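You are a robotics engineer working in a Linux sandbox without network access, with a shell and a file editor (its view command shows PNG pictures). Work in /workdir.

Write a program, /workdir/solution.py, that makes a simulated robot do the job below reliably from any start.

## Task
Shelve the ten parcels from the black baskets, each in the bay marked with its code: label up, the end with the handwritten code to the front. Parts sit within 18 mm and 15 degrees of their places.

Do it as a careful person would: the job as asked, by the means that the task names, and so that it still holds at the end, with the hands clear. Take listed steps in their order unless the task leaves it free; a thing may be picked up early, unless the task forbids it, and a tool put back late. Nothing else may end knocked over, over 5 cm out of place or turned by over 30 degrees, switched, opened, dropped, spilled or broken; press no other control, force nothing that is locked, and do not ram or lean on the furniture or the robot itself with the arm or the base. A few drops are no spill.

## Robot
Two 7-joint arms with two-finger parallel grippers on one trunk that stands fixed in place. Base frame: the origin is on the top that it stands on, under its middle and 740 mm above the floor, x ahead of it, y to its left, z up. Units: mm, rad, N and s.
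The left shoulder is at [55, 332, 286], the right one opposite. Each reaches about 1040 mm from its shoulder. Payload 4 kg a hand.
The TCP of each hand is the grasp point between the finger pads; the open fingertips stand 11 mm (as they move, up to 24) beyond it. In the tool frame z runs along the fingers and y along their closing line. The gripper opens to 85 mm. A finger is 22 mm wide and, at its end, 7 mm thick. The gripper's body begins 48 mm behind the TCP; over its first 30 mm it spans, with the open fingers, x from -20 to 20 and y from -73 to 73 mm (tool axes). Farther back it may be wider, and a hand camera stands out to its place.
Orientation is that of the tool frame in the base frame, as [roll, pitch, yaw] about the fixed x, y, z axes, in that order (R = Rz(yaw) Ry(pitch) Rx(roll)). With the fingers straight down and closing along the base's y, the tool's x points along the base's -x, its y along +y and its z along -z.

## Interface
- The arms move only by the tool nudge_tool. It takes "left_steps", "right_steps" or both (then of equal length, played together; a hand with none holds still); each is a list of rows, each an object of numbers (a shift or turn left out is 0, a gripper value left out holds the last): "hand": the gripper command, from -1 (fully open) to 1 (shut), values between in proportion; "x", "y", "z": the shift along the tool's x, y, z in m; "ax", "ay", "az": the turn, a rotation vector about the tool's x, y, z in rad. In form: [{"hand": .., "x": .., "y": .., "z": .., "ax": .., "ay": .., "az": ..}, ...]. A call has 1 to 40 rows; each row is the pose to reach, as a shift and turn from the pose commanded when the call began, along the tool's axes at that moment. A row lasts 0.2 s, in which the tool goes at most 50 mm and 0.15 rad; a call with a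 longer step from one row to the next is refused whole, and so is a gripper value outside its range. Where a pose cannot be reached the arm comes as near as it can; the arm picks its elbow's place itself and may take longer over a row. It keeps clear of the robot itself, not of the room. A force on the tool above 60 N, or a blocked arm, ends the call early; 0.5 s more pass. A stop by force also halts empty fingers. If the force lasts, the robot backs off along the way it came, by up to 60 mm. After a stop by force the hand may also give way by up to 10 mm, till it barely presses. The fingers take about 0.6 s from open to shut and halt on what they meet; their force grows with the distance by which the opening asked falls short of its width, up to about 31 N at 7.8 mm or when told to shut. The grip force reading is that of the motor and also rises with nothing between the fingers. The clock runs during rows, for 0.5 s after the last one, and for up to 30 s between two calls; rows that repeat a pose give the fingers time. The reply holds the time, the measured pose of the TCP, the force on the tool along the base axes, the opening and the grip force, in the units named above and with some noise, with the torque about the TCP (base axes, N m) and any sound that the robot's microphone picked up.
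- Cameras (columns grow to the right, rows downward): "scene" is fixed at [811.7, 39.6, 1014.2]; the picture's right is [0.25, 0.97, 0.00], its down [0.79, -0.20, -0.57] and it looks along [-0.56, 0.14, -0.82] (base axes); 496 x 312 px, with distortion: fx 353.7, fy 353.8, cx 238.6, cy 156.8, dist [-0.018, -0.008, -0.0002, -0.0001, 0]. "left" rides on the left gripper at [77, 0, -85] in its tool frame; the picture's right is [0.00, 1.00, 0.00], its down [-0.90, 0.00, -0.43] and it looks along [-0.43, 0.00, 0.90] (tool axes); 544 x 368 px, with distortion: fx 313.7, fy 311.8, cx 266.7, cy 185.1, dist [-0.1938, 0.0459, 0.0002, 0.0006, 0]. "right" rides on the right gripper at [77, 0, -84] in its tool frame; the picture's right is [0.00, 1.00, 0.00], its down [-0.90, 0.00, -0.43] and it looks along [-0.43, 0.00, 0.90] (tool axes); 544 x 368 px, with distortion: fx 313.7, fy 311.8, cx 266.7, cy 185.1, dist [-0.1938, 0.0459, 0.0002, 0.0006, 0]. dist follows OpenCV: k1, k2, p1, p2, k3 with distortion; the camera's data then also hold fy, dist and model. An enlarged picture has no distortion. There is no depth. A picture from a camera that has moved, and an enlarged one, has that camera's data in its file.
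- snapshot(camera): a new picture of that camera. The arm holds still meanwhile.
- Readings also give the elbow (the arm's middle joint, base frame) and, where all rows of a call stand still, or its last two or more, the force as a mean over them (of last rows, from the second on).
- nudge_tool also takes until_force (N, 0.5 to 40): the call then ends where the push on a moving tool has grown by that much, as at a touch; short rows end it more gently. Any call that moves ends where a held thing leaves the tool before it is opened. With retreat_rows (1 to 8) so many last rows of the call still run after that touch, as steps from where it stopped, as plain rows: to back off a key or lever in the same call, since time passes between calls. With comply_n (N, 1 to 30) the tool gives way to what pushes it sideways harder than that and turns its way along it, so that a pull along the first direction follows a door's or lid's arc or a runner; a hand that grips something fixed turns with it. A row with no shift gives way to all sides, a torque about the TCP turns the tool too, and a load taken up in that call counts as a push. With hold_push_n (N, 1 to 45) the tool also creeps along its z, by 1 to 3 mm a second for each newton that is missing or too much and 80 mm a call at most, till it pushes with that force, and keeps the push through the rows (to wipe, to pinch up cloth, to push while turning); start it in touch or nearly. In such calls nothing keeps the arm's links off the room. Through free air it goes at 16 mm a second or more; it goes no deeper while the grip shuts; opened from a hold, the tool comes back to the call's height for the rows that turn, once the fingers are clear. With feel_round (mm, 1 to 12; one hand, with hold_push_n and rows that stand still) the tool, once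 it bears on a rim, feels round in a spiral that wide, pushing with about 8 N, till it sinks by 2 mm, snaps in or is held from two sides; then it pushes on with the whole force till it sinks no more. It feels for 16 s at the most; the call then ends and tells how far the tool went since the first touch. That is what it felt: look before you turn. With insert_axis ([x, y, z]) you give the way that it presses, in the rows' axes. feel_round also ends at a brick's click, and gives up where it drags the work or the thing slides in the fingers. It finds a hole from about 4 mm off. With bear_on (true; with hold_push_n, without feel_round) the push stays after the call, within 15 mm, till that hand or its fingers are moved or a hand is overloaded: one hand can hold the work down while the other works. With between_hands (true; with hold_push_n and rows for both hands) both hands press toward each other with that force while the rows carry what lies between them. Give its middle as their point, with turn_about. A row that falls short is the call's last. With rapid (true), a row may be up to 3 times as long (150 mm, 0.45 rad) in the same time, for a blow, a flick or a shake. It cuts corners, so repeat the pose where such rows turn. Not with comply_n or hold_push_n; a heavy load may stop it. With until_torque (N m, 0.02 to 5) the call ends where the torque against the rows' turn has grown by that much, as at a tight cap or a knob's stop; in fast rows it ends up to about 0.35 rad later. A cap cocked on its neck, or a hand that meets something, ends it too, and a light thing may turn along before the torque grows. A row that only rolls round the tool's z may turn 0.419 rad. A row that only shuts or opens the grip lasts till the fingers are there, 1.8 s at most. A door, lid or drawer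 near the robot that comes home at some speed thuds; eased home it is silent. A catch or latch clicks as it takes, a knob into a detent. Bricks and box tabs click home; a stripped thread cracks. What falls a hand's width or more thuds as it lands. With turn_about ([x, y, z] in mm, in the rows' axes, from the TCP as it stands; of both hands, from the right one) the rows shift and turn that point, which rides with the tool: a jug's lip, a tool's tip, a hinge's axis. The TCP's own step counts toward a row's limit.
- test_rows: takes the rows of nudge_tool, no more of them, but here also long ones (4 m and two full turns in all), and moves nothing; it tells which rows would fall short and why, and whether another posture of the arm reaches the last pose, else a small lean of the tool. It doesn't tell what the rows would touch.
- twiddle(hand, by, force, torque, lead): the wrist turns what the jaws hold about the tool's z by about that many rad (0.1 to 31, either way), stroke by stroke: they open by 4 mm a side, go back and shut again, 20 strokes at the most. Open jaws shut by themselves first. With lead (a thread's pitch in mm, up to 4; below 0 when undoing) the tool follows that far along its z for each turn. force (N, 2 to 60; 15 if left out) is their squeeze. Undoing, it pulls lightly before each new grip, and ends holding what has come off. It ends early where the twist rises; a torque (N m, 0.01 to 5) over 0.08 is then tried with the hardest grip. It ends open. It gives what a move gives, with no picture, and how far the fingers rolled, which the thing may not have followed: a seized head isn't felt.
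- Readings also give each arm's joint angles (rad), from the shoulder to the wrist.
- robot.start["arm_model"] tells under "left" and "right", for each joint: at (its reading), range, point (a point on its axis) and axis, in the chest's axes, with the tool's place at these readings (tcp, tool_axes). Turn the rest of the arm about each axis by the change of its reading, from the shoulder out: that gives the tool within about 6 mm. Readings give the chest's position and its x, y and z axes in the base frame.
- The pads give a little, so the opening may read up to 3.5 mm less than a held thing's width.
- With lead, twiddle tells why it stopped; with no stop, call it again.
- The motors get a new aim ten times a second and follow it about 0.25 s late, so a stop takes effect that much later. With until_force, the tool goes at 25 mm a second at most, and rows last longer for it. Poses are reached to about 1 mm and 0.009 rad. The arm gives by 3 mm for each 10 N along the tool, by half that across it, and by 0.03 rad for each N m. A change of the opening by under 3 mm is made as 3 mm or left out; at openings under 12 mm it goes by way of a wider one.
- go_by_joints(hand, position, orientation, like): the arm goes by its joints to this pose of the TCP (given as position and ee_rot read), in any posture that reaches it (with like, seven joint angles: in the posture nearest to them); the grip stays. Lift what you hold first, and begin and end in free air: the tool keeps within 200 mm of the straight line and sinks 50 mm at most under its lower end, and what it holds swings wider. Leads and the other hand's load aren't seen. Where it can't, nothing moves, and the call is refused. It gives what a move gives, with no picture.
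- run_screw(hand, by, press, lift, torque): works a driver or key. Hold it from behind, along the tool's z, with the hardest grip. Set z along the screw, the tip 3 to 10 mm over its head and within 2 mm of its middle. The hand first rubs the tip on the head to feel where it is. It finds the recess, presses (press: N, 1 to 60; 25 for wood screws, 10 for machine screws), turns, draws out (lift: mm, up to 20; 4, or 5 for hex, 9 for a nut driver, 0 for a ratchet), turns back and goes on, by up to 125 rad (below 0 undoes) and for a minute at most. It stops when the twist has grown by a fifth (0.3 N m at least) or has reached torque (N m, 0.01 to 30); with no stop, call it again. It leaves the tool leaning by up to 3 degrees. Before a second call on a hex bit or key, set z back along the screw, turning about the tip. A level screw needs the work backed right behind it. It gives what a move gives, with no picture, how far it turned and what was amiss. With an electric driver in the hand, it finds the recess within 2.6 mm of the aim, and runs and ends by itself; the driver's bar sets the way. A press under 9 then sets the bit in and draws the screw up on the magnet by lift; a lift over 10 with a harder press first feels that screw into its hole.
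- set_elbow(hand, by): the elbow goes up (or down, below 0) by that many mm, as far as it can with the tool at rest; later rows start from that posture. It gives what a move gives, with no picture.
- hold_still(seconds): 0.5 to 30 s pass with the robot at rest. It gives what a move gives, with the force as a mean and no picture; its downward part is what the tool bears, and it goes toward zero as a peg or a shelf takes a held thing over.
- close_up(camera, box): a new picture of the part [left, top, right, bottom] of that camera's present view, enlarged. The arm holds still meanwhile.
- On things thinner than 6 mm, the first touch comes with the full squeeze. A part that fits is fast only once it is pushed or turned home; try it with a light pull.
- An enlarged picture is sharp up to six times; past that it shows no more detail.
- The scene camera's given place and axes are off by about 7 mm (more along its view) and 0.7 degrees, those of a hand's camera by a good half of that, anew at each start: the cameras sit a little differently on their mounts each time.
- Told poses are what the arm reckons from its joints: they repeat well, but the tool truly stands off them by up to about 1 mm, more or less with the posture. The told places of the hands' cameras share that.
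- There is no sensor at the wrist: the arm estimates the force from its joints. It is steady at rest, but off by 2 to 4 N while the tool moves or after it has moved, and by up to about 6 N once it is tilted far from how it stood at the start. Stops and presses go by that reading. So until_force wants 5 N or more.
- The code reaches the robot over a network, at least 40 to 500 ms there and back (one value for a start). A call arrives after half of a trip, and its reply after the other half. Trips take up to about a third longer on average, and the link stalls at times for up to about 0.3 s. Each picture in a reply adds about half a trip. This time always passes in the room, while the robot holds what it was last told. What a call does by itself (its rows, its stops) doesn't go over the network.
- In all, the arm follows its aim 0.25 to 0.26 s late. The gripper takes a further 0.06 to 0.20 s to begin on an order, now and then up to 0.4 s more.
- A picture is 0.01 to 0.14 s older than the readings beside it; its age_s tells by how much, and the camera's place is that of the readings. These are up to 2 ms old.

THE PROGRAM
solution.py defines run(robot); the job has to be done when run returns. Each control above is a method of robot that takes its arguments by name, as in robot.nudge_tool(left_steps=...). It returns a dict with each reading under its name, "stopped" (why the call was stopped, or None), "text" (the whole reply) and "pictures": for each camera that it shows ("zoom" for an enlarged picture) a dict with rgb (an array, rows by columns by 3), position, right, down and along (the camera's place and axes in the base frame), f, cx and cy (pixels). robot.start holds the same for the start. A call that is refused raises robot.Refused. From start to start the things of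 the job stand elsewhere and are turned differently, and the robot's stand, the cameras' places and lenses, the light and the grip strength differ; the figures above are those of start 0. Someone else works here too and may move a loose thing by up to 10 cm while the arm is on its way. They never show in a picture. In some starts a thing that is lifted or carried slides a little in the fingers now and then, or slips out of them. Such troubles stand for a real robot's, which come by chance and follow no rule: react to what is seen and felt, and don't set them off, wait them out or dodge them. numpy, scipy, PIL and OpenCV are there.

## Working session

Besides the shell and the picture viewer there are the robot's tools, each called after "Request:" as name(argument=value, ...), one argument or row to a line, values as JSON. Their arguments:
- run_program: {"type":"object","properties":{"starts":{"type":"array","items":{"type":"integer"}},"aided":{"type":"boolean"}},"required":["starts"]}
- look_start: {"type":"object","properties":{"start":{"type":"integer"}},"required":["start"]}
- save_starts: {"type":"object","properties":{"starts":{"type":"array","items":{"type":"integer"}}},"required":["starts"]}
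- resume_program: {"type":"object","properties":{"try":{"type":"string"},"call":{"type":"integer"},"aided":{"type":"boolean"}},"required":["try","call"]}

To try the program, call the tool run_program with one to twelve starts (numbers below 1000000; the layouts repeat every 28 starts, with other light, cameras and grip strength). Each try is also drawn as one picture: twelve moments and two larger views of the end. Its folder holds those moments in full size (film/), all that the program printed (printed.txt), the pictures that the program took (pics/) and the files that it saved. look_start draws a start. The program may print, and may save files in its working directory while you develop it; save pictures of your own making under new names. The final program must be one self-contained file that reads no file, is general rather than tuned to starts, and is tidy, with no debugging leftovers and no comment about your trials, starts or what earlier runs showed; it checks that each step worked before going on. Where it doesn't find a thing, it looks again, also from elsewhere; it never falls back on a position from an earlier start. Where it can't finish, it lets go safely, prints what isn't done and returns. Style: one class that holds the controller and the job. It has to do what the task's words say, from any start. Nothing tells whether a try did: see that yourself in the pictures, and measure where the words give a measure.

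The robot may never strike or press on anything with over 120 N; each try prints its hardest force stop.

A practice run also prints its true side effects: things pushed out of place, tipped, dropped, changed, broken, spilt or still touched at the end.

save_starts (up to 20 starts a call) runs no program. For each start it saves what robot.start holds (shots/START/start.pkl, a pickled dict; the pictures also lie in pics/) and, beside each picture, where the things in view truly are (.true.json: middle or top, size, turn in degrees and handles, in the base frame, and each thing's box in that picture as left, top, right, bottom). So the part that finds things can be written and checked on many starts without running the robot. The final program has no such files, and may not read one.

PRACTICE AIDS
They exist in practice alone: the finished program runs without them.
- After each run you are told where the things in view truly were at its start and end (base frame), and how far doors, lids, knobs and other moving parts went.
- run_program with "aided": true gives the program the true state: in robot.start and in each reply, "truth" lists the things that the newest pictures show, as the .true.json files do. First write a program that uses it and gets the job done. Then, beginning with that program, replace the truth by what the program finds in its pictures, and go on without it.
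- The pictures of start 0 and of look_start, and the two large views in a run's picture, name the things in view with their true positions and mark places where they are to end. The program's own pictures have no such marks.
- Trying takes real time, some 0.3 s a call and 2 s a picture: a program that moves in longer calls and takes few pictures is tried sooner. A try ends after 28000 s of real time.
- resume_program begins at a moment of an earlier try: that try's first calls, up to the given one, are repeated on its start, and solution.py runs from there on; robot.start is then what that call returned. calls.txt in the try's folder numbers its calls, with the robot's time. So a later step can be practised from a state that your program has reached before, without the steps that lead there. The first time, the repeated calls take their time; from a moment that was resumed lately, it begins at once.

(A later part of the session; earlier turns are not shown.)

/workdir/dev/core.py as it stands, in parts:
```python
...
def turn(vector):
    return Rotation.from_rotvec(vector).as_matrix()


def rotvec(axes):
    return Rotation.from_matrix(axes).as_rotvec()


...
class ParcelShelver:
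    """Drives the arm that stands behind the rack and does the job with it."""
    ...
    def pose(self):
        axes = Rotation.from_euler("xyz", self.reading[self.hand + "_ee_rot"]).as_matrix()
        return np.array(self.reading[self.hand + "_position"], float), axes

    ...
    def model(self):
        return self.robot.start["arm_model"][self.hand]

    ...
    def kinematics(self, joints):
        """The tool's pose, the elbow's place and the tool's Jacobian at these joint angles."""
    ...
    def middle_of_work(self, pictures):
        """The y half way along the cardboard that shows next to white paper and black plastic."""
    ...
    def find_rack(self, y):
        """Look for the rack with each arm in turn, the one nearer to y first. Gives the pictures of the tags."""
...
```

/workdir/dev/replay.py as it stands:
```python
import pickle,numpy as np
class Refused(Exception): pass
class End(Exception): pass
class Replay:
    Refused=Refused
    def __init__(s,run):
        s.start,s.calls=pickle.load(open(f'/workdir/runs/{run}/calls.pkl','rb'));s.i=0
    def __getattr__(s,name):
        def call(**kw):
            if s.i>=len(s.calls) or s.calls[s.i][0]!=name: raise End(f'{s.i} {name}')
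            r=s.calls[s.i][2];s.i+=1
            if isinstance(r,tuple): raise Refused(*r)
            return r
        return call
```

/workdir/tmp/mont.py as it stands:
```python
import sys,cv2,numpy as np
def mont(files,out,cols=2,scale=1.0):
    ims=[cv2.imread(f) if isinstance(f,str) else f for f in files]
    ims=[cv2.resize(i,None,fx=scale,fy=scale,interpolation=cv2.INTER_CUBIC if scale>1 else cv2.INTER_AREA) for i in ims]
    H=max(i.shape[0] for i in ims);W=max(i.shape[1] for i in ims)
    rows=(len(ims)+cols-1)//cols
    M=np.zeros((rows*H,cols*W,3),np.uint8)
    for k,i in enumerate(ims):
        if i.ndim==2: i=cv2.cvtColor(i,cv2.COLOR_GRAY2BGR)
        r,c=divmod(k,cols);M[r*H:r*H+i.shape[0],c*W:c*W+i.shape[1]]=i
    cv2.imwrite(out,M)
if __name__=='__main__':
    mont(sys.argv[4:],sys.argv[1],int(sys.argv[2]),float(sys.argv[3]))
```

```bash
cd /workdir && python3 tmp/ev.py 019 215 | cut -c1-220 | grep -v "^[0-9]*   slid" | awk '/== 019_start2[46]/{p=0} /== 019_start(16|20)/{p=1} p' | head -150
```

```text
== 019_start16 min elbow x -46.1 swings 26 ['-> 10 '] ['0.31', '0.30', '0.27']
143   #109 t186 nudge n12 [206.1, 500.8, 227.7] gap 56.8 0.1  heard: thud
144 SAB drop 4-2 row 11 [205.4, 527.6, 228.0]
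145 set_down P4-2[203.1, 620.2, 56.0]R[0.0, 0.0, -105.3]? -> False 
170 inspect P4-2[221.5, 556.7, 71.4]R[0.2, -20.0, -87.4] -> None 
171 look_for P4-2[221.5, 556.7, 71.4]R[0.2, -20.0, -87.4] -> None cpu7
232   #166 t327 nudge n13 [171.4, -37.3, 236.2] gap 56.0 0.0  heard: thud
233 SAB drop 4-1 row 12 [164.8, -55.4, 236.1]
234 set_down P4-1[136.5, -134.4, 59.9]R[0.0, 0.0, 81.1]? -> False 
262 inspect P4-1[138.0, -170.5, 44.9]R[85.8, 90.0, 0.0] -> None 
263 look_for P4-1[138.0, -170.5, 44.9]R[85.8, 90.0, 0.0] -> None cpu12
322   #223 t461 nudge n11 [160.7, 526.1, 239.8] gap 59.5 0.1  heard: thud
323 SAB drop 7-4 row 10 [137.8, 550.9, 240.0]
324 set_down P7-4[80.4, 609.7, 68.3]R[0.0, 0.0, -12.6]? -> False 
352 inspect P7-4[139.0, 618.2, -2.3]R[-179.1, -6.0, -3.9] -> None 
353 look_for P7-4[139.0, 618.2, -2.3]R[-179.1, -6.0, -3.9] -> None cpu12
365   #248 t528 nudge n14 [134.8, 602.7, 228.5] gap 54.9 0.0  heard: thud
366 SAB drop 4-4 row 13 [129.2, 617.5, 228.6]
367 set_down P4-4[104.8, 698.9, 48.2]R[0.0, 0.0, 162.3]? -> False 
374 look_for P4-4[128.5, 633.4, 100.4]R[0.0, 0.0, 137.4] -> None cpu5
386   #261 t556 nudge n29 [128.7, 633.4, 195.2] gap 40.0 0.0 STOP in row 4 (left hand): the held thing left the tool
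387 set_down P4-4[128.6, 633.6, 101.0]R[0.0, 0.0, 137.4]? -> False 
394 look_for P4-4[126.7, 635.6, 101.5]R[0.0, 0.0, 138.7] -> None cpu6
446 take P4-2[226.0, 555.6, 74.2]R[-3.7, -20.0, -93.5] -> False 
483   #326 t696 nudge n15 [298.2, 54.3, 277.2] gap 57.6 0.0  heard: thud
484 SAB drop 4-3 row 14 [310.9, 24.7, 277.5]
485 set_down P4-3[380.3, -140.4, 66.0]R[-0.0, 0.0, 3.0]? -> False 
509 inspect P4-3[332.9, -148.1, 5.8]R[180.0, 0.0, 31.8] -> None 
510 look_for P4-3[332.9, -148.1, 5.8]R[180.0, 0.0, 31.8] -> None cpu12
512 plan_rescue -> (P4-1[138.0, -170.5, 44.9]R[85.8, 90.0, 0.0] {at=[-29.6, 0.0, -28.1] axes=R[-0.0, 90.0, 0.0] width=47.10 gap=67.10 aside=0 cost=0.30 watched=False top=[-1.0, -0.0, -0.0]} ([240.0, -108.6, 47.6] R[-29.
555 inspect P4-1[241.5, -110.3, 46.4]R[-27.5, 90.0, 0.0] -> None 
556 look_for P4-1[241.5, -110.3, 46.4]R[-27.5, 90.0, 0.0] -> None cpu12
558 plan_rescue -> (P4-1[241.5, -110.3, 46.4]R[-27.5, 90.0, 0.0] {at=[-29.6, 0.0, -20.0] axes=R[180.0, 45.3, 180.0] width=47.10 gap=67.10 aside=0 cost=0.59 watched=False top=[0.0, 0.0, 1.0]} ([216.4, -94.5, 60.2] R[0.0,
569   #378 t851 go_by n0 [150.6, 6.8, 292.5] gap 42.4 0.1 STOP (left hand): the held thing left the tool heard: thud
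570 swing -> False 
571 set_down P4-1[241.5, -110.3, 46.4]R[-27.5, 90.0, 0.0]? -> False 
585   #388 t882 nudge n17 [99.8, -2.0, 195.9] gap 85.2 0.1  left hand out of reach, approached as far as the arm can: row 8 (row 8: the arm would meet the robot's body; short by 9.0 mm and 0.07 rad)
594 inspect P4-1[99.3, 57.3, 69.0]R[19.2, 26.5, 127.6] -> None 
595 look_for P4-1[99.3, 57.3, 69.0]R[19.2, 26.5, 127.6] -> None cpu11
597 plan_rescue -> (P4-3[332.9, -148.1, 5.8]R[180.0, 0.0, 31.8] {at=[34.5, -0.0, -46.9] axes=R[0.0, -44.7, 0.0] width=50.03 gap=70.03 aside=0 cost=5.58 watched=False top=[1.0, -0.0, -0.0]} ([235.9, -95.5, 58.5] R[-1.5, 
635 inspect P4-3[236.3, -95.1, 58.9]R[-2.0, -90.0, 0.0] -> None 
636 look_for P4-3[236.3, -95.1, 58.9]R[-2.0, -90.0, 0.0] -> None cpu7
638 plan_rescue -> (P4-3[236.3, -95.1, 58.9]R[-2.0, -90.0, 0.0] {at=[40.5, 0.0, -20.0] axes=R[180.0, -45.3, 180.0] width=50.03 gap=70.03 aside=0 cost=0.79 watched=False top=[-0.0, -0.0, 1.0]} ([266.2, -95.9, 64.9] R[0.0
658 look_for P4-3[240.2, -94.0, 64.9]R[0.0, 0.0, -0.8] -> None cpu6
660 plan_rescue -> (P7-4[139.0, 618.2, -2.3]R[-179.1, -6.0, -3.9] {at=[26.9, -0.0, -50.4] axes=R[0.0, -44.7, 0.0] width=52.30 gap=72.30 aside=0 cost=3.52 watched=False top=[1.0, -0.0, -0.0]} ([171.3, 630.3, 50.9] R[-16.
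695 inspect P7-4[136.8, 615.6, -1.6]R[180.0, 0.0, 176.4] -> None 
696 look_for P7-4[136.8, 615.6, -1.6]R[180.0, 0.0, 176.4] -> None cpu12
697 take P7-4[136.8, 615.6, -1.6]R[180.0, 0.0, 176.4] -> False cpu13
699 plan_rescue -> (P7-4[136.8, 615.6, -1.6]R[180.0, 0.0, 176.4] {at=[-26.9, 0.0, -63.4] axes=R[0.0, 54.4, 0.0] width=52.30 gap=72.30 aside=0 cost=7.68 watched=False top=[-1.0, 0.0, 0.0]} ([232.8, 612.6, 50.9] R[16.1, 9
735 inspect P7-4[210.6, 652.9, 54.8]R[-74.8, 90.0, 0.0] -> None 
736 look_for P7-4[210.6, 652.9, 54.8]R[-74.8, 90.0, 0.0] -> None cpu7
738 plan_rescue -> (P7-4[210.6, 652.9, 54.8]R[-74.8, 90.0, 0.0] {at=[-32.9, 0.0, -20.0] axes=R[180.0, 45.3, 180.0] width=52.30 gap=72.30 aside=0 cost=0.96 watched=False top=[0.0, 0.0, 1.0]} ([201.7, 621.3, 68.4] R[0.0, 
757 look_for P7-4[202.3, 618.5, 68.4]R[0.0, 0.0, 104.4] -> None cpu5
781 plan_rescue -> (P4-3[240.2, -94.0, 64.9]R[0.0, 0.0, -0.8] {at=[0.0, 0.0, -14.0] axes=R[180.0, 0.0, 180.0] width=50.03 gap=70.03 aside=0 cost=0.30 watched=False top=[0.0, 0.0, 1.0]} ([266.3, -96.2, 64.9] R[0.0, 0.0, 
801 look_for P4-3[266.6, -96.3, 64.9]R[0.0, 0.0, -1.5] -> None cpu5
== 019_start20 min elbow x -143.0 swings 39 ['-> 10 '] ['0.54']
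86 refresh P4-2[270.0, 108.7, 54.8]R[0.0, 0.0, -91.8] -> False 
93 look_for P4-2[281.3, 136.5, 54.8]R[0.0, 0.0, -92.1] -> None cpu6
94 take P4-2[281.3, 136.5, 54.8]R[0.0, 0.0, -92.1] -> False cpu6
132   #88 t179 nudge n11 [316.5, -486.3, 222.5] gap 53.5 0.1  heard: thud
133 SAB drop 7-5 row 10 [315.8, -503.0, 223.2]
134 set_down P7-5[311.6, -543.3, 50.7]R[0.0, 0.0, 178.5]? -> False 
162 inspect P7-5[313.2, -469.3, 74.5]R[22.5, -3.1, -172.9] -> None 
163 look_for P7-5[313.2, -469.3, 74.5]R[22.5, -3.1, -172.9] -> None cpu13
171 refresh P7-5[313.2, -469.3, 74.5]R[22.5, -3.1, -172.9] -> False 
178 look_for P7-5[312.7, -465.6, 68.1]R[0.0, 0.0, -174.9] -> None cpu6
179 take P7-5[312.7, -465.6, 68.1]R[0.0, 0.0, -174.9] -> False cpu6
185 take P7-5[313.0, -465.9, 76.9]R[24.4, -1.8, -174.3] -> False 
201   #128 t296 set_e n0 [80.0, -558.9, 109.1] gap 51.7 16.9  right hand out of reach, approached as far as the arm can: row 1
250 SAB drop 7-1 row 11 [392.8, -29.7, 180.6]
251 set_down P7-1[389.2, 151.2, 59.3]R[0.0, 0.0, -4.7]? -> False 
279 inspect P7-1[390.8, -34.6, 74.8]R[34.5, 2.2, -0.2] -> None 
280 look_for P7-1[390.8, -34.6, 74.8]R[34.5, 2.2, -0.2] -> None cpu12
316   #204 t455 nudge n12 [355.8, 36.7, 252.4] gap 52.7 0.0  heard: thud
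317 SAB drop 4-5 row 11 [363.1, 42.5, 252.7]
318 set_down P4-5[383.9, 58.9, 68.6]R[0.0, 0.0, -179.8]? -> False 
348 inspect P4-5[376.4, 31.8, 64.0]R[-48.1, -0.4, -175.8] -> None 
349 look_for P4-5[376.4, 31.8, 64.0]R[-48.1, -0.4, -175.8] -> None cpu12
365 SAB drop 7-2 row 15 [265.7, -481.9, 284.0]
366 set_down P7-2[197.0, -600.1, 73.0]R[0.0, 0.0, 97.3]? -> False 
394 inspect P7-2[158.1, -632.7, 35.0]R[179.4, 37.3, 21.5] -> None 
395 look_for P7-2[158.1, -632.7, 35.0]R[179.4, 37.3, 21.5] -> None cpu12
430   #272 t622 nudge n11 [100.6, -620.3, 230.9] gap 56.7 0.1  heard: thud
431 SAB drop 4-1 row 10 [95.8, -629.7, 231.0]
432 set_down P4-1[81.7, -653.7, 58.8]R[0.0, 0.0, -169.7]? -> False 
460 inspect P4-1[46.8, -658.0, 26.5]R[-177.5, 23.3, 5.7] -> None 
461 look_for P4-1[46.8, -658.0, 26.5]R[-177.5, 23.3, 5.7] -> None cpu11
463 plan_rescue -> (P7-1[390.8, -34.6, 74.8]R[34.5, 2.2, -0.2] {at=[41.3, 0.0, -8.0] axes=R[180.0, 22.9, 180.0] width=54.58 gap=60.58 aside=0 cost=10.88 watched=False top=[0.0, 0.0, 1.0]} ([218.1, 82.9, 58.8] R[0.0, 0.0
465   REFUSED go_by_joints it found no way there; nothing moved
473   #297 t696 nudge n18 [432.4, -46.5, 92.0] gap 60.9 1.0 STOP in row 13 (right hand): the force on the tool changed by as much as was asked
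474   #298 t697 nudge n8 [431.9, -46.0, 91.4] gap 60.5 0.2 STOP in row 3 (right hand): the force on the tool changed by as much as was asked
480 look_for P7-1[390.9, -32.8, 69.9]R[0.0, 0.0, 5.8] -> None cpu5
481 take P7-1[390.9, -32.8, 69.9]R[0.0, 0.0, 5.8] -> False cpu6
487 take P7-1[390.4, -32.8, 80.8]R[20.5, -3.4, 5.2] -> False 
489 plan_rescue -> (P4-5[376.4, 31.8, 64.0]R[-48.1, -0.4, -175.8] {at=[28.5, -14.3, -32.1] axes=R[90.0, 0.0, -135.3] width=64.10 gap=70.10 aside=0 cost=5.67 watched=False top=[1.0, 0.0, 0.0]} ([268.0, 78.4, 52.5] R[87.2
492   #308 t727 nudge n6 [339.0, 135.4, 195.2] gap 63.2 0.1  right hand out of reach, approached as far as the arm can: row 4 (row 4: the arm would meet the other arm; short by 13.0 mm and 0.0 rad)
493 swing -> False 
494 take P4-5[376.4, 31.8, 64.0]R[-48.1, -0.4, -175.8] -> False 
496 plan_rescue -> (P4-5[376.4, 31.8, 64.0]R[-48.1, -0.4, -175.8] {at=[28.5, -14.3, -32.1] axes=R[90.0, 0.0, -135.3] width=64.10 gap=70.10 aside=0 cost=5.67 watched=False top=[1.0, 0.0, 0.0]} ([268.0, 78.4, 52.5] R[87.2
497   #309 t731 nudge n3 [339.3, 135.2, 195.4] gap 63.2 0.0  right hand out of reach, approached as far as the arm can: row 1 (row 1: the arm would meet the other arm; short by 15.0 mm and 0.0 rad)
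498 take P4-5[376.4, 31.8, 64.0]R[-48.1, -0.4, -175.8] -> False 
500 plan_rescue -> (P4-5[376.4, 31.8, 64.0]R[-48.1, -0.4, -175.8] {at=[28.5, -14.3, -32.1] axes=R[90.0, 0.0, -135.3] width=64.10 gap=70.10 aside=0 cost=5.67 watched=False top=[1.0, 0.0, 0.0]} ([268.0, 78.4, 52.5] R[87.2
501   #310 t736 nudge n3 [339.3, 135.2, 195.4] gap 63.2 0.1  right hand out of reach, approached as far as the arm can: row 1 (row 1: the arm would meet the other arm; short by 15.0 mm and 0.0 rad)
502 take P4-5[376.4, 31.8, 64.0]R[-48.1, -0.4, -175.8] -> False 
504 plan_rescue -> (P4-5[376.4, 31.8, 64.0]R[-48.1, -0.4, -175.8] {at=[28.5, -14.3, -32.1] axes=R[90.0, 0.0, -135.3] width=64.10 gap=70.10 aside=0 cost=5.67 watched=False top=[1.0, 0.0, 0.0]} ([268.0, 78.4, 52.5] R[87.2
505   #311 t739 nudge n3 [339.3, 135.2, 195.4] gap 63.2 0.1  right hand out of reach, approached as far as the arm can: row 1 (row 1: the arm would meet the other arm; short by 15.0 mm and 0.0 rad)
506 take P4-5[376.4, 31.8, 64.0]R[-48.1, -0.4, -175.8] -> False 
508 plan_rescue -> (P4-5[376.4, 31.8, 64.0]R[-48.1, -0.4, -175.8] {at=[28.5, -14.3, -32.1] axes=R[90.0, 0.0, -135.3] width=64.10 gap=70.10 aside=0 cost=5.67 watched=False top=[1.0, 0.0, 0.0]} ([268.0, 78.4, 52.5] R[87.2
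509   #312 t744 nudge n3 [339.3, 135.2, 195.4] gap 63.2 0.0  right hand out of reach, approached as far as the arm can: row 1 (row 1: the arm would meet the other arm; short by 15.0 mm and 0.0 rad)
510 take P4-5[376.4, 31.8, 64.0]R[-48.1, -0.4, -175.8] -> False 
512 plan_rescue -> (P4-5[376.4, 31.8, 64.0]R[-48.1, -0.4, -175.8] {at=[28.5, -14.3, -32.1] axes=R[90.0, 0.0, -135.3] width=64.10 gap=70.10 aside=0 cost=5.67 watched=False top=[1.0, 0.0, 0.0]} ([268.0, 78.4, 52.5] R[87.2
513   #313 t748 nudge n3 [339.3, 135.2, 195.4] gap 63.2 0.0  right hand out of reach, approached as far as the arm can: row 1 (row 1: the arm would meet the other arm; short by 15.0 mm and 0.0 rad)
514 take P4-5[376.4, 31.8, 64.0]R[-48.1, -0.4, -175.8] -> False 
516 plan_rescue -> (P4-5[376.4, 31.8, 64.0]R[-48.1, -0.4, -175.8] {at=[28.5, -14.3, -32.1] axes=R[90.0, 0.0, -135.3] width=64.10 gap=70.10 aside=0 cost=5.67 watched=False top=[1.0, 0.0, 0.0]} ([268.0, 78.4, 52.5] R[87.2
517   #314 t752 nudge n3 [339.3, 135.2, 195.4] gap 63.2 0.0  right hand out of reach, approached as far as the arm can: row 1 (row 1: the arm would meet the other arm; short by 15.0 mm and 0.0 rad)
518 take P4-5[376.4, 31.8, 64.0]R[-48.1, -0.4, -175.8] -> False 
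520 plan_rescue -> (P4-5[376.4, 31.8, 64.0]R[-48.1, -0.4, -175.8] {at=[28.5, -14.3, -32.1] axes=R[90.0, 0.0, -135.3] width=64.10 gap=70.10 aside=0 cost=5.67 watched=False top=[1.0, 0.0, 0.0]} ([268.0, 78.4, 52.5] R[87.2
521   #315 t756 nudge n3 [339.3, 135.2, 195.4] gap 63.2 0.1  right hand out of reach, approached as far as the arm can: row 1 (row 1: the arm would meet the other arm; short by 15.0 mm and 0.0 rad)
522 take P4-5[376.4, 31.8, 64.0]R[-48.1, -0.4, -175.8] -> False 
524 plan_rescue -> (P4-5[376.4, 31.8, 64.0]R[-48.1, -0.4, -175.8] {at=[28.5, -14.3, -32.1] axes=R[90.0, 0.0, -135.3] width=64.10 gap=70.10 aside=0 cost=5.67 watched=False top=[1.0, 0.0, 0.0]} ([268.0, 78.4, 52.5] R[87.2
525   #316 t761 nudge n3 [339.3, 135.2, 195.4] gap 63.2 0.1  right hand out of reach, approached as far as the arm can: row 1 (row 1: the arm would meet the other arm; short by 15.0 mm and 0.0 rad)
526 take P4-5[376.4, 31.8, 64.0]R[-48.1, -0.4, -175.8] -> False 
528 plan_rescue -> (P4-5[376.4, 31.8, 64.0]R[-48.1, -0.4, -175.8] {at=[28.5, -14.3, -32.1] axes=R[90.0, 0.0, -135.3] width=64.10 gap=70.10 aside=0 cost=5.67 watched=False top=[1.0, 0.0, 0.0]} ([268.0, 78.4, 52.5] R[87.2
529   #317 t765 nudge n3 [339.3, 135.2, 195.4] gap 63.2 0.0  right hand out of reach, approached as far as the arm can: row 1 (row 1: the arm would meet the other arm; short by 15.0 mm and 0.0 rad)
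530 take P4-5[376.4, 31.8, 64.0]R[-48.1, -0.4, -175.8] -> False 
532 plan_rescue -> (P4-5[376.4, 31.8, 64.0]R[-48.1, -0.4, -175.8] {at=[28.5, -14.3, -32.1] axes=R[90.0, 0.0, -135.3] width=64.10 gap=70.10 aside=0 cost=5.67 watched=False top=[1.0, 0.0, 0.0]} ([268.0, 78.4, 52.5] R[87.2
533   #318 t769 nudge n3 [339.3, 135.2, 195.4] gap 63.2 0.0  right hand out of reach, approached as far as the arm can: row 1 (row 1: the arm would meet the other arm; short by 15.0 mm and 0.0 rad)
534 take P4-5[376.4, 31.8, 64.0]R[-48.1, -0.4, -175.8] -> False 
536 plan_rescue -> (P7-2[158.1, -632.7, 35.0]R[179.4, 37.3, 21.5] {at=[-31.7, 0.0, -55.5] axes=R[0.0, 44.7, 0.0] width=53.50 gap=73.50 aside=0 cost=4.76 watched=False top=[-1.0, 0.0, 0.0]} ([160.2, -599.3, 55.7] R[176.6
570 inspect P7-2[157.1, -629.7, 2.8]R[180.0, 0.0, 11.6] -> None 
571 look_for P7-2[157.1, -629.7, 2.8]R[180.0, 0.0, 11.6] -> None cpu7
572 take P7-2[157.1, -629.7, 2.8]R[180.0, 0.0, 11.6] -> False cpu7
574 plan_rescue -> (P4-1[46.8, -658.0, 26.5]R[-177.5, 23.3, 5.7] {at=[-23.2, 0.0, -40.6] axes=R[0.0, 44.7, 0.0] width=47.13 gap=67.13 aside=0 cost=2.68 watched=False top=[-1.0, 0.0, 0.0]} ([267.1, -592.9, 47.2] R[176.6,
581   #347 t851 nudge n21 [304.4, -592.9, 183.8] gap 41.2 0.1 STOP in row 17 (right hand): the held thing left the tool
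582 set_down P4-1[46.8, -658.0, 26.5]R[-177.5, 23.3, 5.7]? -> False 
607 inspect P4-1[273.0, -604.0, 45.7]R[-17.7, 90.0, 0.0] -> None 
608 look_for P4-1[273.0, -604.0, 45.7]R[-17.7, 90.0, 0.0] -> None cpu12
610 plan_rescue -> (P4-1[273.0, -604.0, 45.7]R[-17.7, 90.0, 0.0] {at=[-29.2, 0.0, -20.0] axes=R[180.0, 45.3, 180.0] width=47.13 gap=67.13 aside=0 cost=0.54 watched=False top=[0.0, 0.0, 1.0]} ([294.4, -591.2, 58.6] R[0.0
652 inspect P4-1[293.5, -592.5, 5.7]R[-180.0, 0.0, 93.4] -> None 
653 look_for P4-1[293.5, -592.5, 5.7]R[-180.0, 0.0, 93.4] -> None cpu12
655 plan_rescue -> (P4-1[293.5, -592.5, 5.7]R[-180.0, 0.0, 93.4] {at=[-23.2, 0.0, -40.6] axes=R[0.0, 44.7, 0.0] width=47.13 gap=67.13 aside=0 cost=2.68 watched=False top=[-1.0, 0.0, 0.0]} ([267.7, -592.6, 47.2] R[176.5,
695 inspect P4-1[268.2, -590.6, 46.8]R[177.8, 90.0, 0.0] -> None 
696 look_for P4-1[268.2, -590.6, 46.8]R[177.8, 90.0, 0.0] -> None cpu12
698 plan_rescue -> (P4-1[268.2, -590.6, 46.8]R[177.8, 90.0, 0.0] {at=[-29.2, 0.0, -20.0] axes=R[180.0, 45.3, 180.0] width=47.13 gap=67.13 aside=0 cost=0.54 watched=False top=[0.0, 0.0, 1.0]} ([294.6, -591.5, 58.6] R[0.0
702   #419 t1060 nudge n13 [288.8, -587.2, 76.7] gap 67.2 0.1 STOP in row 13 (right hand): the arm was blocked (upper arm on something outside) the right upper arm leant on something, up to 29 N stops so far: 1
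703   #420 t1062 nudge n2 [289.6, -589.3, 79.3] gap 67.2 0.1 STOP in row 2 (right hand): the arm was blocked (upper arm on something outside) the right upper arm leant on something, up to 68 N hardest press of base, tru
732 inspect P4-1[268.3, -590.8, 47.0]R[177.5, 90.0, 0.0] -> None 
733 look_for P4-1[268.3, -590.8, 47.0]R[177.5, 90.0, 0.0] -> None cpu12
734 take P4-1[268.3, -590.8, 47.0]R[177.5, 90.0, 0.0] -> False cpu12
736 plan_rescue -> (P4-1[268.3, -590.8, 47.0]R[177.5, 90.0, 0.0] {at=[-29.2, 0.0, -20.0] axes=R[180.0, 45.3, 180.0] width=47.13 gap=67.13 aside=0 cost=0.54 watched=False top=[0.0, 0.0, 1.0]} ([294.7, -591.3, 58.6] R[0.0
```

```bash
cd /workdir && sed -n '699,706p' runs/019_start20/trace.txt | cut -c1-190; echo; sed -n '490,492p' runs/019_start20/trace.txt | cut -c1-190; python3 tmp/ev.py 019 130 | awk '/== 019_start20/{p=1} p' | tail -22 | cut -c1-140; python3 tmp/ev.py 019 120 | awk '/== 019_start2[46]/{p=1} /== 019_start(16|20)/{p=0} p' | grep -v "set_down\|thud\|slid"
```

```text
plan_rescue -> (P4-1[268.2, -590.6, 46.8]R[177.8, 90.0, 0.0] {at=[-29.2, 0.0, -20.0] axes=R[180.0, 45.3, 180.0] width=47.13 gap=67.13 aside=0 cost=0.54 watched=False top=[0.0, 0.0, 1.0]} ([2
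  #416 t1054 nudge n22 [288.1, -590.2, 132.5] q [-1.6, 0.5, -0.2, 2.4, -1.3, 0.7, 2.8] ex 38.9 gap 85.3 0.1 F [-0.9, 0.1, 2.0] 
  #417 t1055 nudge n1 [288.2, -590.0, 132.4] q [-1.6, 0.5, -0.2, 2.4, -1.3, 0.7, 2.8] ex 38.9 gap 67.2 0.0 F [-0.8, 0.1, 1.8] 
  #418 t1056 nudge n2 [288.1, -590.1, 132.3] q [-1.6, 0.5, -0.1, 2.4, -1.3, 0.7, 2.8] ex 38.9 gap 67.2 0.1 F [-0.8, -0.2, 1.1] 
  #419 t1060 nudge n13 [288.8, -587.2, 76.7] q [-2.2, 1.0, -1.0, 2.4, -1.5, 0.0, 3.1] ex -143.0 gap 67.2 0.1 F [-0.6, -0.1, 0.7] STOP in row 13 (right hand): the arm was blocked (upper arm o
  #420 t1062 nudge n2 [289.6, -589.3, 79.3] q [-2.2, 1.0, -1.0, 2.4, -1.5, -0.0, 3.1] ex -139.0 gap 67.2 0.1 F [-0.6, -0.1, 0.1] STOP in row 2 (right hand): the arm was blocked (upper arm on
  #421 t1064 nudge n3 [287.7, -589.5, 131.6] q [-2.1, 0.6, -0.7, 2.4, -1.1, 0.4, 2.6] ex -62.0 gap 67.2 0.0 F [-1.7, -0.9, -0.2]  hardest press of base, trunk or arm so far: 67 N stops so fa
  #422 t1065 nudge n1 [287.7, -589.8, 131.3] q [-2.1, 0.6, -0.7, 2.4, -1.1, 0.4, 2.6] ex -62.9 gap 85.3 0.1 F [-1.7, -0.8, -0.4]  hardest press of base, trunk or arm so far: 67 N stops so fa

plan_rescue -> (P4-5[376.4, 31.8, 64.0]R[-48.1, -0.4, -175.8] {at=[28.5, -14.3, -32.1] axes=R[90.0, 0.0, -135.3] width=64.10 gap=70.10 aside=0 cost=5.67 watched=False top=[1.0, 0.0, 0.0]} ([
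  #306 t721 nudge n6 [383.1, -32.4, 293.5] q [1.1, 0.3, 0.5, 1.5, -0.2, 1.3, -0.5] ex 134.3 gap 63.2 0.1 F [0.0, -1.4, -1.9] 
  #307 t725 go_by n0 [339.6, 136.3, 292.2] q [1.5, 0.8, -0.0, 1.1, 0.9, 1.7, -1.2] ex 94.0 gap 63.2 0.1 F [0.4, -0.8, 3.1] 
80 set_down P4-2[235.1, 647.2, 56.7]R[0.0, 0.0, 105.0]? -> False 
87 look_for P4-2[234.5, 648.7, 57.2]R[0.0, 0.0, 105.6] -> None cpu6
150   slid 7-5 [0, 0, 4, 0]
174 SAB drop 7-4 row 13 [252.7, 435.2, 238.9]
175 set_down P7-4[123.9, 566.5, 68.4]R[0.0, 0.0, 19.2]? -> False 
181 look_for P7-4[240.5, 406.7, 199.7]R[0.0, 0.0, -4.1] -> None cpu6
187 take P7-4[241.9, 407.3, 205.1]R[17.6, -0.5, -5.4] -> False 
224   #151 t260 nudge n8 [323.8, 701.4, 233.3] gap 63.1 0.0  heard: thud
225 SAB drop 7-1 row 7 [322.1, 717.6, 232.5]
226 set_down P7-1[322.1, 717.8, 61.9]R[0.0, 0.0, 13.9]? -> False 
233 look_for P7-1[320.3, 723.2, 62.1]R[0.0, 0.0, 27.1] -> None cpu6
267   #179 t316 nudge n12 [307.1, -16.3, 245.2] gap 60.7 0.0  heard: thud
268 SAB drop 7-2 row 11 [302.4, -35.2, 246.1]
269 set_down P7-2[285.5, -98.6, 75.1]R[0.0, 0.0, 98.0]? -> False 
276 look_for P7-2[296.7, -65.5, 75.1]R[0.0, 0.0, 113.7] -> None cpu6
312   #209 t381 nudge n32 [175.4, -152.3, 231.7] gap 42.5 0.0 STOP in row 8 (left hand): the held thing left the tool heard: thud
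313 set_down P4-1[176.1, -151.8, 60.2]R[0.0, 0.0, -169.6]? -> False 
320 look_for P4-1[177.2, -152.6, 59.7]R[0.0, 0.0, -165.8] -> None cpu6
358   #240 t443 nudge n14 [124.0, 584.3, 219.6] gap 55.2 0.0  heard: thud
359 SAB drop 4-4 row 13 [119.2, 595.4, 220.6]
360 set_down P4-4[97.4, 655.3, 48.2]R[0.0, 0.0, -165.9]? -> False 
367 look_for P4-4[123.9, 588.8, 48.2]R[0.0, 0.0, 167.9] -> None cpu5
== 019_start24 min elbow x -88.0 swings 9 ['-> 10 '] ['0.45']
102   REFUSED go_by_joints it found no way there; nothing moved
118 SAB drop 7-3 row 8 [170.8, -90.1, 260.6]
126 look_for P7-3[169.5, -90.1, 48.7]R[0.0, 0.0, -13.6] -> None cpu6
131 refresh P7-5[398.7, -59.3, 52.9]R[0.0, 0.0, -177.8] -> False 
136 look_for P7-5[369.0, -53.8, 52.9]R[0.0, 0.0, -178.1] -> None cpu6
137 take P7-5[369.0, -53.8, 52.9]R[0.0, 0.0, -178.1] -> False cpu6
217 SAB drop 7-2 row 8 [290.6, -113.1, 246.5]
226 look_for P7-2[306.1, -117.0, 74.7]R[0.0, 0.0, 110.7] -> None cpu6
288   #195 t423 nudge n15 [56.5, 566.3, 171.2] gap 47.5 0.1 STOP in row 5 (left hand): the held thing left the tool
289 SAB drop 7-4 row 14 [226.0, 441.6, 239.2]
297 look_for P7-4[58.9, 566.0, 68.3]R[0.0, 0.0, 10.4] -> None cpu6
383 SAB drop 4-3 row 11 [373.4, -79.1, 279.0]
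391 look_for P4-3[374.1, -75.7, 67.1]R[0.0, 0.0, 27.2] -> None cpu6
== 019_start26 min elbow x -64.9 swings 9 ['-> 10 '] ['0.58']
78   #54 t85 nudge n15 [235.0, 646.9, 169.7] gap 43.9 0.0 STOP in row 5 (left hand): the held thing left the tool
79 SAB drop 4-2 row 14 [227.6, 453.9, 228.7]
87 look_for P4-2[234.5, 648.7, 57.2]R[0.0, 0.0, 105.6] -> None cpu6
174 SAB drop 7-4 row 13 [252.7, 435.2, 238.9]
181 look_for P7-4[240.5, 406.7, 199.7]R[0.0, 0.0, -4.1] -> None cpu6
187 take P7-4[241.9, 407.3, 205.1]R[17.6, -0.5, -5.4] -> False 
225 SAB drop 7-1 row 7 [322.1, 717.6, 232.5]
233 look_for P7-1[320.3, 723.2, 62.1]R[0.0, 0.0, 27.1] -> None cpu6
268 SAB drop 7-2 row 11 [302.4, -35.2, 246.1]
276 look_for P7-2[296.7, -65.5, 75.1]R[0.0, 0.0, 113.7] -> None cpu6
312   #209 t381 nudge n32 [175.4, -152.3, 231.7] gap 42.5 0.0 STOP in row 8 (left hand): the held thing left the tool heard:
320 look_for P4-1[177.2, -152.6, 59.7]R[0.0, 0.0, -165.8] -> None cpu6
359 SAB drop 4-4 row 13 [119.2, 595.4, 220.6]
367 look_for P4-4[123.9, 588.8, 48.2]R[0.0, 0.0, 167.9] -> None cpu5
```

```bash
cd /workdir && cat > tmp/pred.py <<'E'
import sys,pickle,glob,numpy as np
sys.path.insert(0,'/workdir/dev')
from core import *
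from replay import Replay
def foresee(self,joints,poses,damp):
    low,high=np.transpose(self.model()['range']);hit=False
    for position,axes in poses:
        for share in (1/3,1/2,1):
            arm=self.kinematics(joints)
            miss=share*np.r_[position-arm.position,300*rotvec(axes@arm.axes.T)]
            J=arm.jacobian
            inv=lambda J:J.T@np.linalg.inv(J@J.T+damp**2*np.eye(6))
            step=inv(J)@miss
            free=(joints+step>low)&(joints+step<high)
            if not free.all(): hit=True;step=inv(J*free)@miss
            joints=np.clip(joints+step,low,high)
    return joints,hit
rows=[]
for run in ['019_start20','019_start16','016_start20']:
    r=Replay(run);job=ParcelShelver(r);last=r.start
    for i,(name,kw,rep) in enumerate(r.calls):
        if isinstance(rep,tuple) or 'left_position' not in rep: continue
        if name=='nudge_tool':
            job.hand='left' if 'left_steps' in kw else 'right';st=kw[job.hand+'_steps'];job.reading=last
            if 'x' in st[0] and len(st)>2 and (not rep['stopped'] or 'blocked' in rep['stopped']):
                p,a=job.pose();poses=[(p+a@np.array([s['x'],s['y'],s['z']])*1000,a@turn([s['ax'],s['ay'],s['az']])) for s in st]
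                o=[]
                for d in (0.1,3,10):
                    q,hit=foresee(job,job.joints(),poses,d);o+=[round(job.kinematics(q).elbow[0])]
                rows.append((run,i,hit,rep[job.hand+'_elbow'][0],*o))
        last=rep
e=np.array([x[3:] for x in rows]);h=np.array([x[2] for x in rows])
print(len(e),h.sum());print(np.percentile(abs(e[~h,1:]-e[~h,:1]),[50,90,99,100],axis=0).round())
for x in rows:
    if x[2] or (abs(x[3]-x[5])>30 and min(x[3:])<0): print(x)
E
python3 tmp/pred.py
```

```text
514 7
[[ 1.  1.  1.]
 [ 3.  3.  3.]
 [18. 18. 18.]
 [43. 43. 43.]]
('019_start20', 7, True, 382.1, 382, 382, 382)
('019_start20', 123, True, -4.9, -29, -11, 61)
('019_start20', 419, True, -143.0, -176, -175, -91)
('019_start20', 421, True, -62.0, -45, -59, -63)
('019_start20', 441, True, -137.9, -167, -166, -49)
('016_start20', 115, True, -24.2, -33, -17, 51)
('016_start20', 118, True, -137.1, -127, -127, -127)
```

```bash
cd /workdir && cat > tmp/tg.py <<'E'
import sys,numpy as np
sys.path.insert(0,'/workdir/dev')
from core import *
from replay import Replay,End
r=Replay(sys.argv[1]);job=ParcelShelver(r)
fb=job.find_bay;al=job.align;log=[]
def a(*x,**k): f=al(*x,**k);log.append(f);return f
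job.align=a
def f(views,t,c):
    log.clear();b=fb(views,t,c)
    if not b and len(views)>=6 and len(views)<7: print(t[0],c,[(round(x.score,2),round(x.seen,2)) for x in log if x.seen>0.5])
    elif b and len(views)==6: print('ok',t[0],c,round(log[-1].score,2),len(log),end=' | ')
    return b
job.find_bay=f
ft=job.find_tag_rows
def g(v): o=ft(v);print(o);return o
job.find_tag_rows=g
try: job.find_rack(job.middle_of_work(r.start['pictures'].values()))
except End as e: print(e)
E
python3 tmp/tg.py 019_start16; cd runs/019_start16/pics; python3 /workdir/tmp/mont.py /workdir/tmp/a.png 3 0.8 $(ls *.png | sed -n 4,9p)
```

```text
(np.float32(0.3129362), array([419.2, 248.8,   0. ]), np.float64(0.0))
0.0 0 [(0.22, 1.0), (0.32, 0.93), (0.19, 1.0)]
0.0 1 [(0.22, 1.0), (0.38, 1.0), (0.27, 1.0)]
0.0 2 [(0.23, 1.0), (0.23, 1.0), (0.32, 1.0), (0.29, 1.0)]
0.0 3 [(0.2, 1.0), (0.17, 1.0), (0.28, 1.0)]
0.0 4 [(0.24, 1.0), (0.32, 1.0), (0.58, 0.78)]
ok 140.0 0 0.81 3 | ok 140.0 1 0.8 3 | ok 140.0 2 0.85 1 | ok 140.0 3 0.87 1 | ok 140.0 4 0.87 1 | (np.float32(0.3042822), array([419.6, 245.3,   0. ]), np.float64(0.0))
ok 0.0 0 0.79 6 | 0.0 1 [(0.25, 1.0), (0.27, 1.0), (0.27, 1.0)]
0.0 2 [(0.25, 1.0), (0.28, 1.0), (0.21, 1.0), (0.31, 1.0)]
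ok 0.0 3 0.84 5 | 0.0 4 [(0.25, 1.0), (0.19, 1.0), (0.22, 0.66)]
ok 140.0 0 0.8 3 | ok 140.0 1 0.81 3 | ok 140.0 2 0.85 1 | ok 140.0 3 0.87 1 | ok 140.0 4 0.87 1 | (np.float32(0.26907042), array([423.1, 252.7,   0. ]), np.float64(0.0))
ok 0.0 0 0.8 3 | ok 0.0 1 0.78 3 | ok 0.0 2 0.84 1 | ok 0.0 3 0.83 1 | ok 0.0 4 0.85 1 | ok 140.0 0 0.79 3 | ok 140.0 1 0.8 3 | ok 140.0 2 0.84 1 | ok 140.0 3 0.86 1 | ok 140.0 4 0.85 1 | 
```

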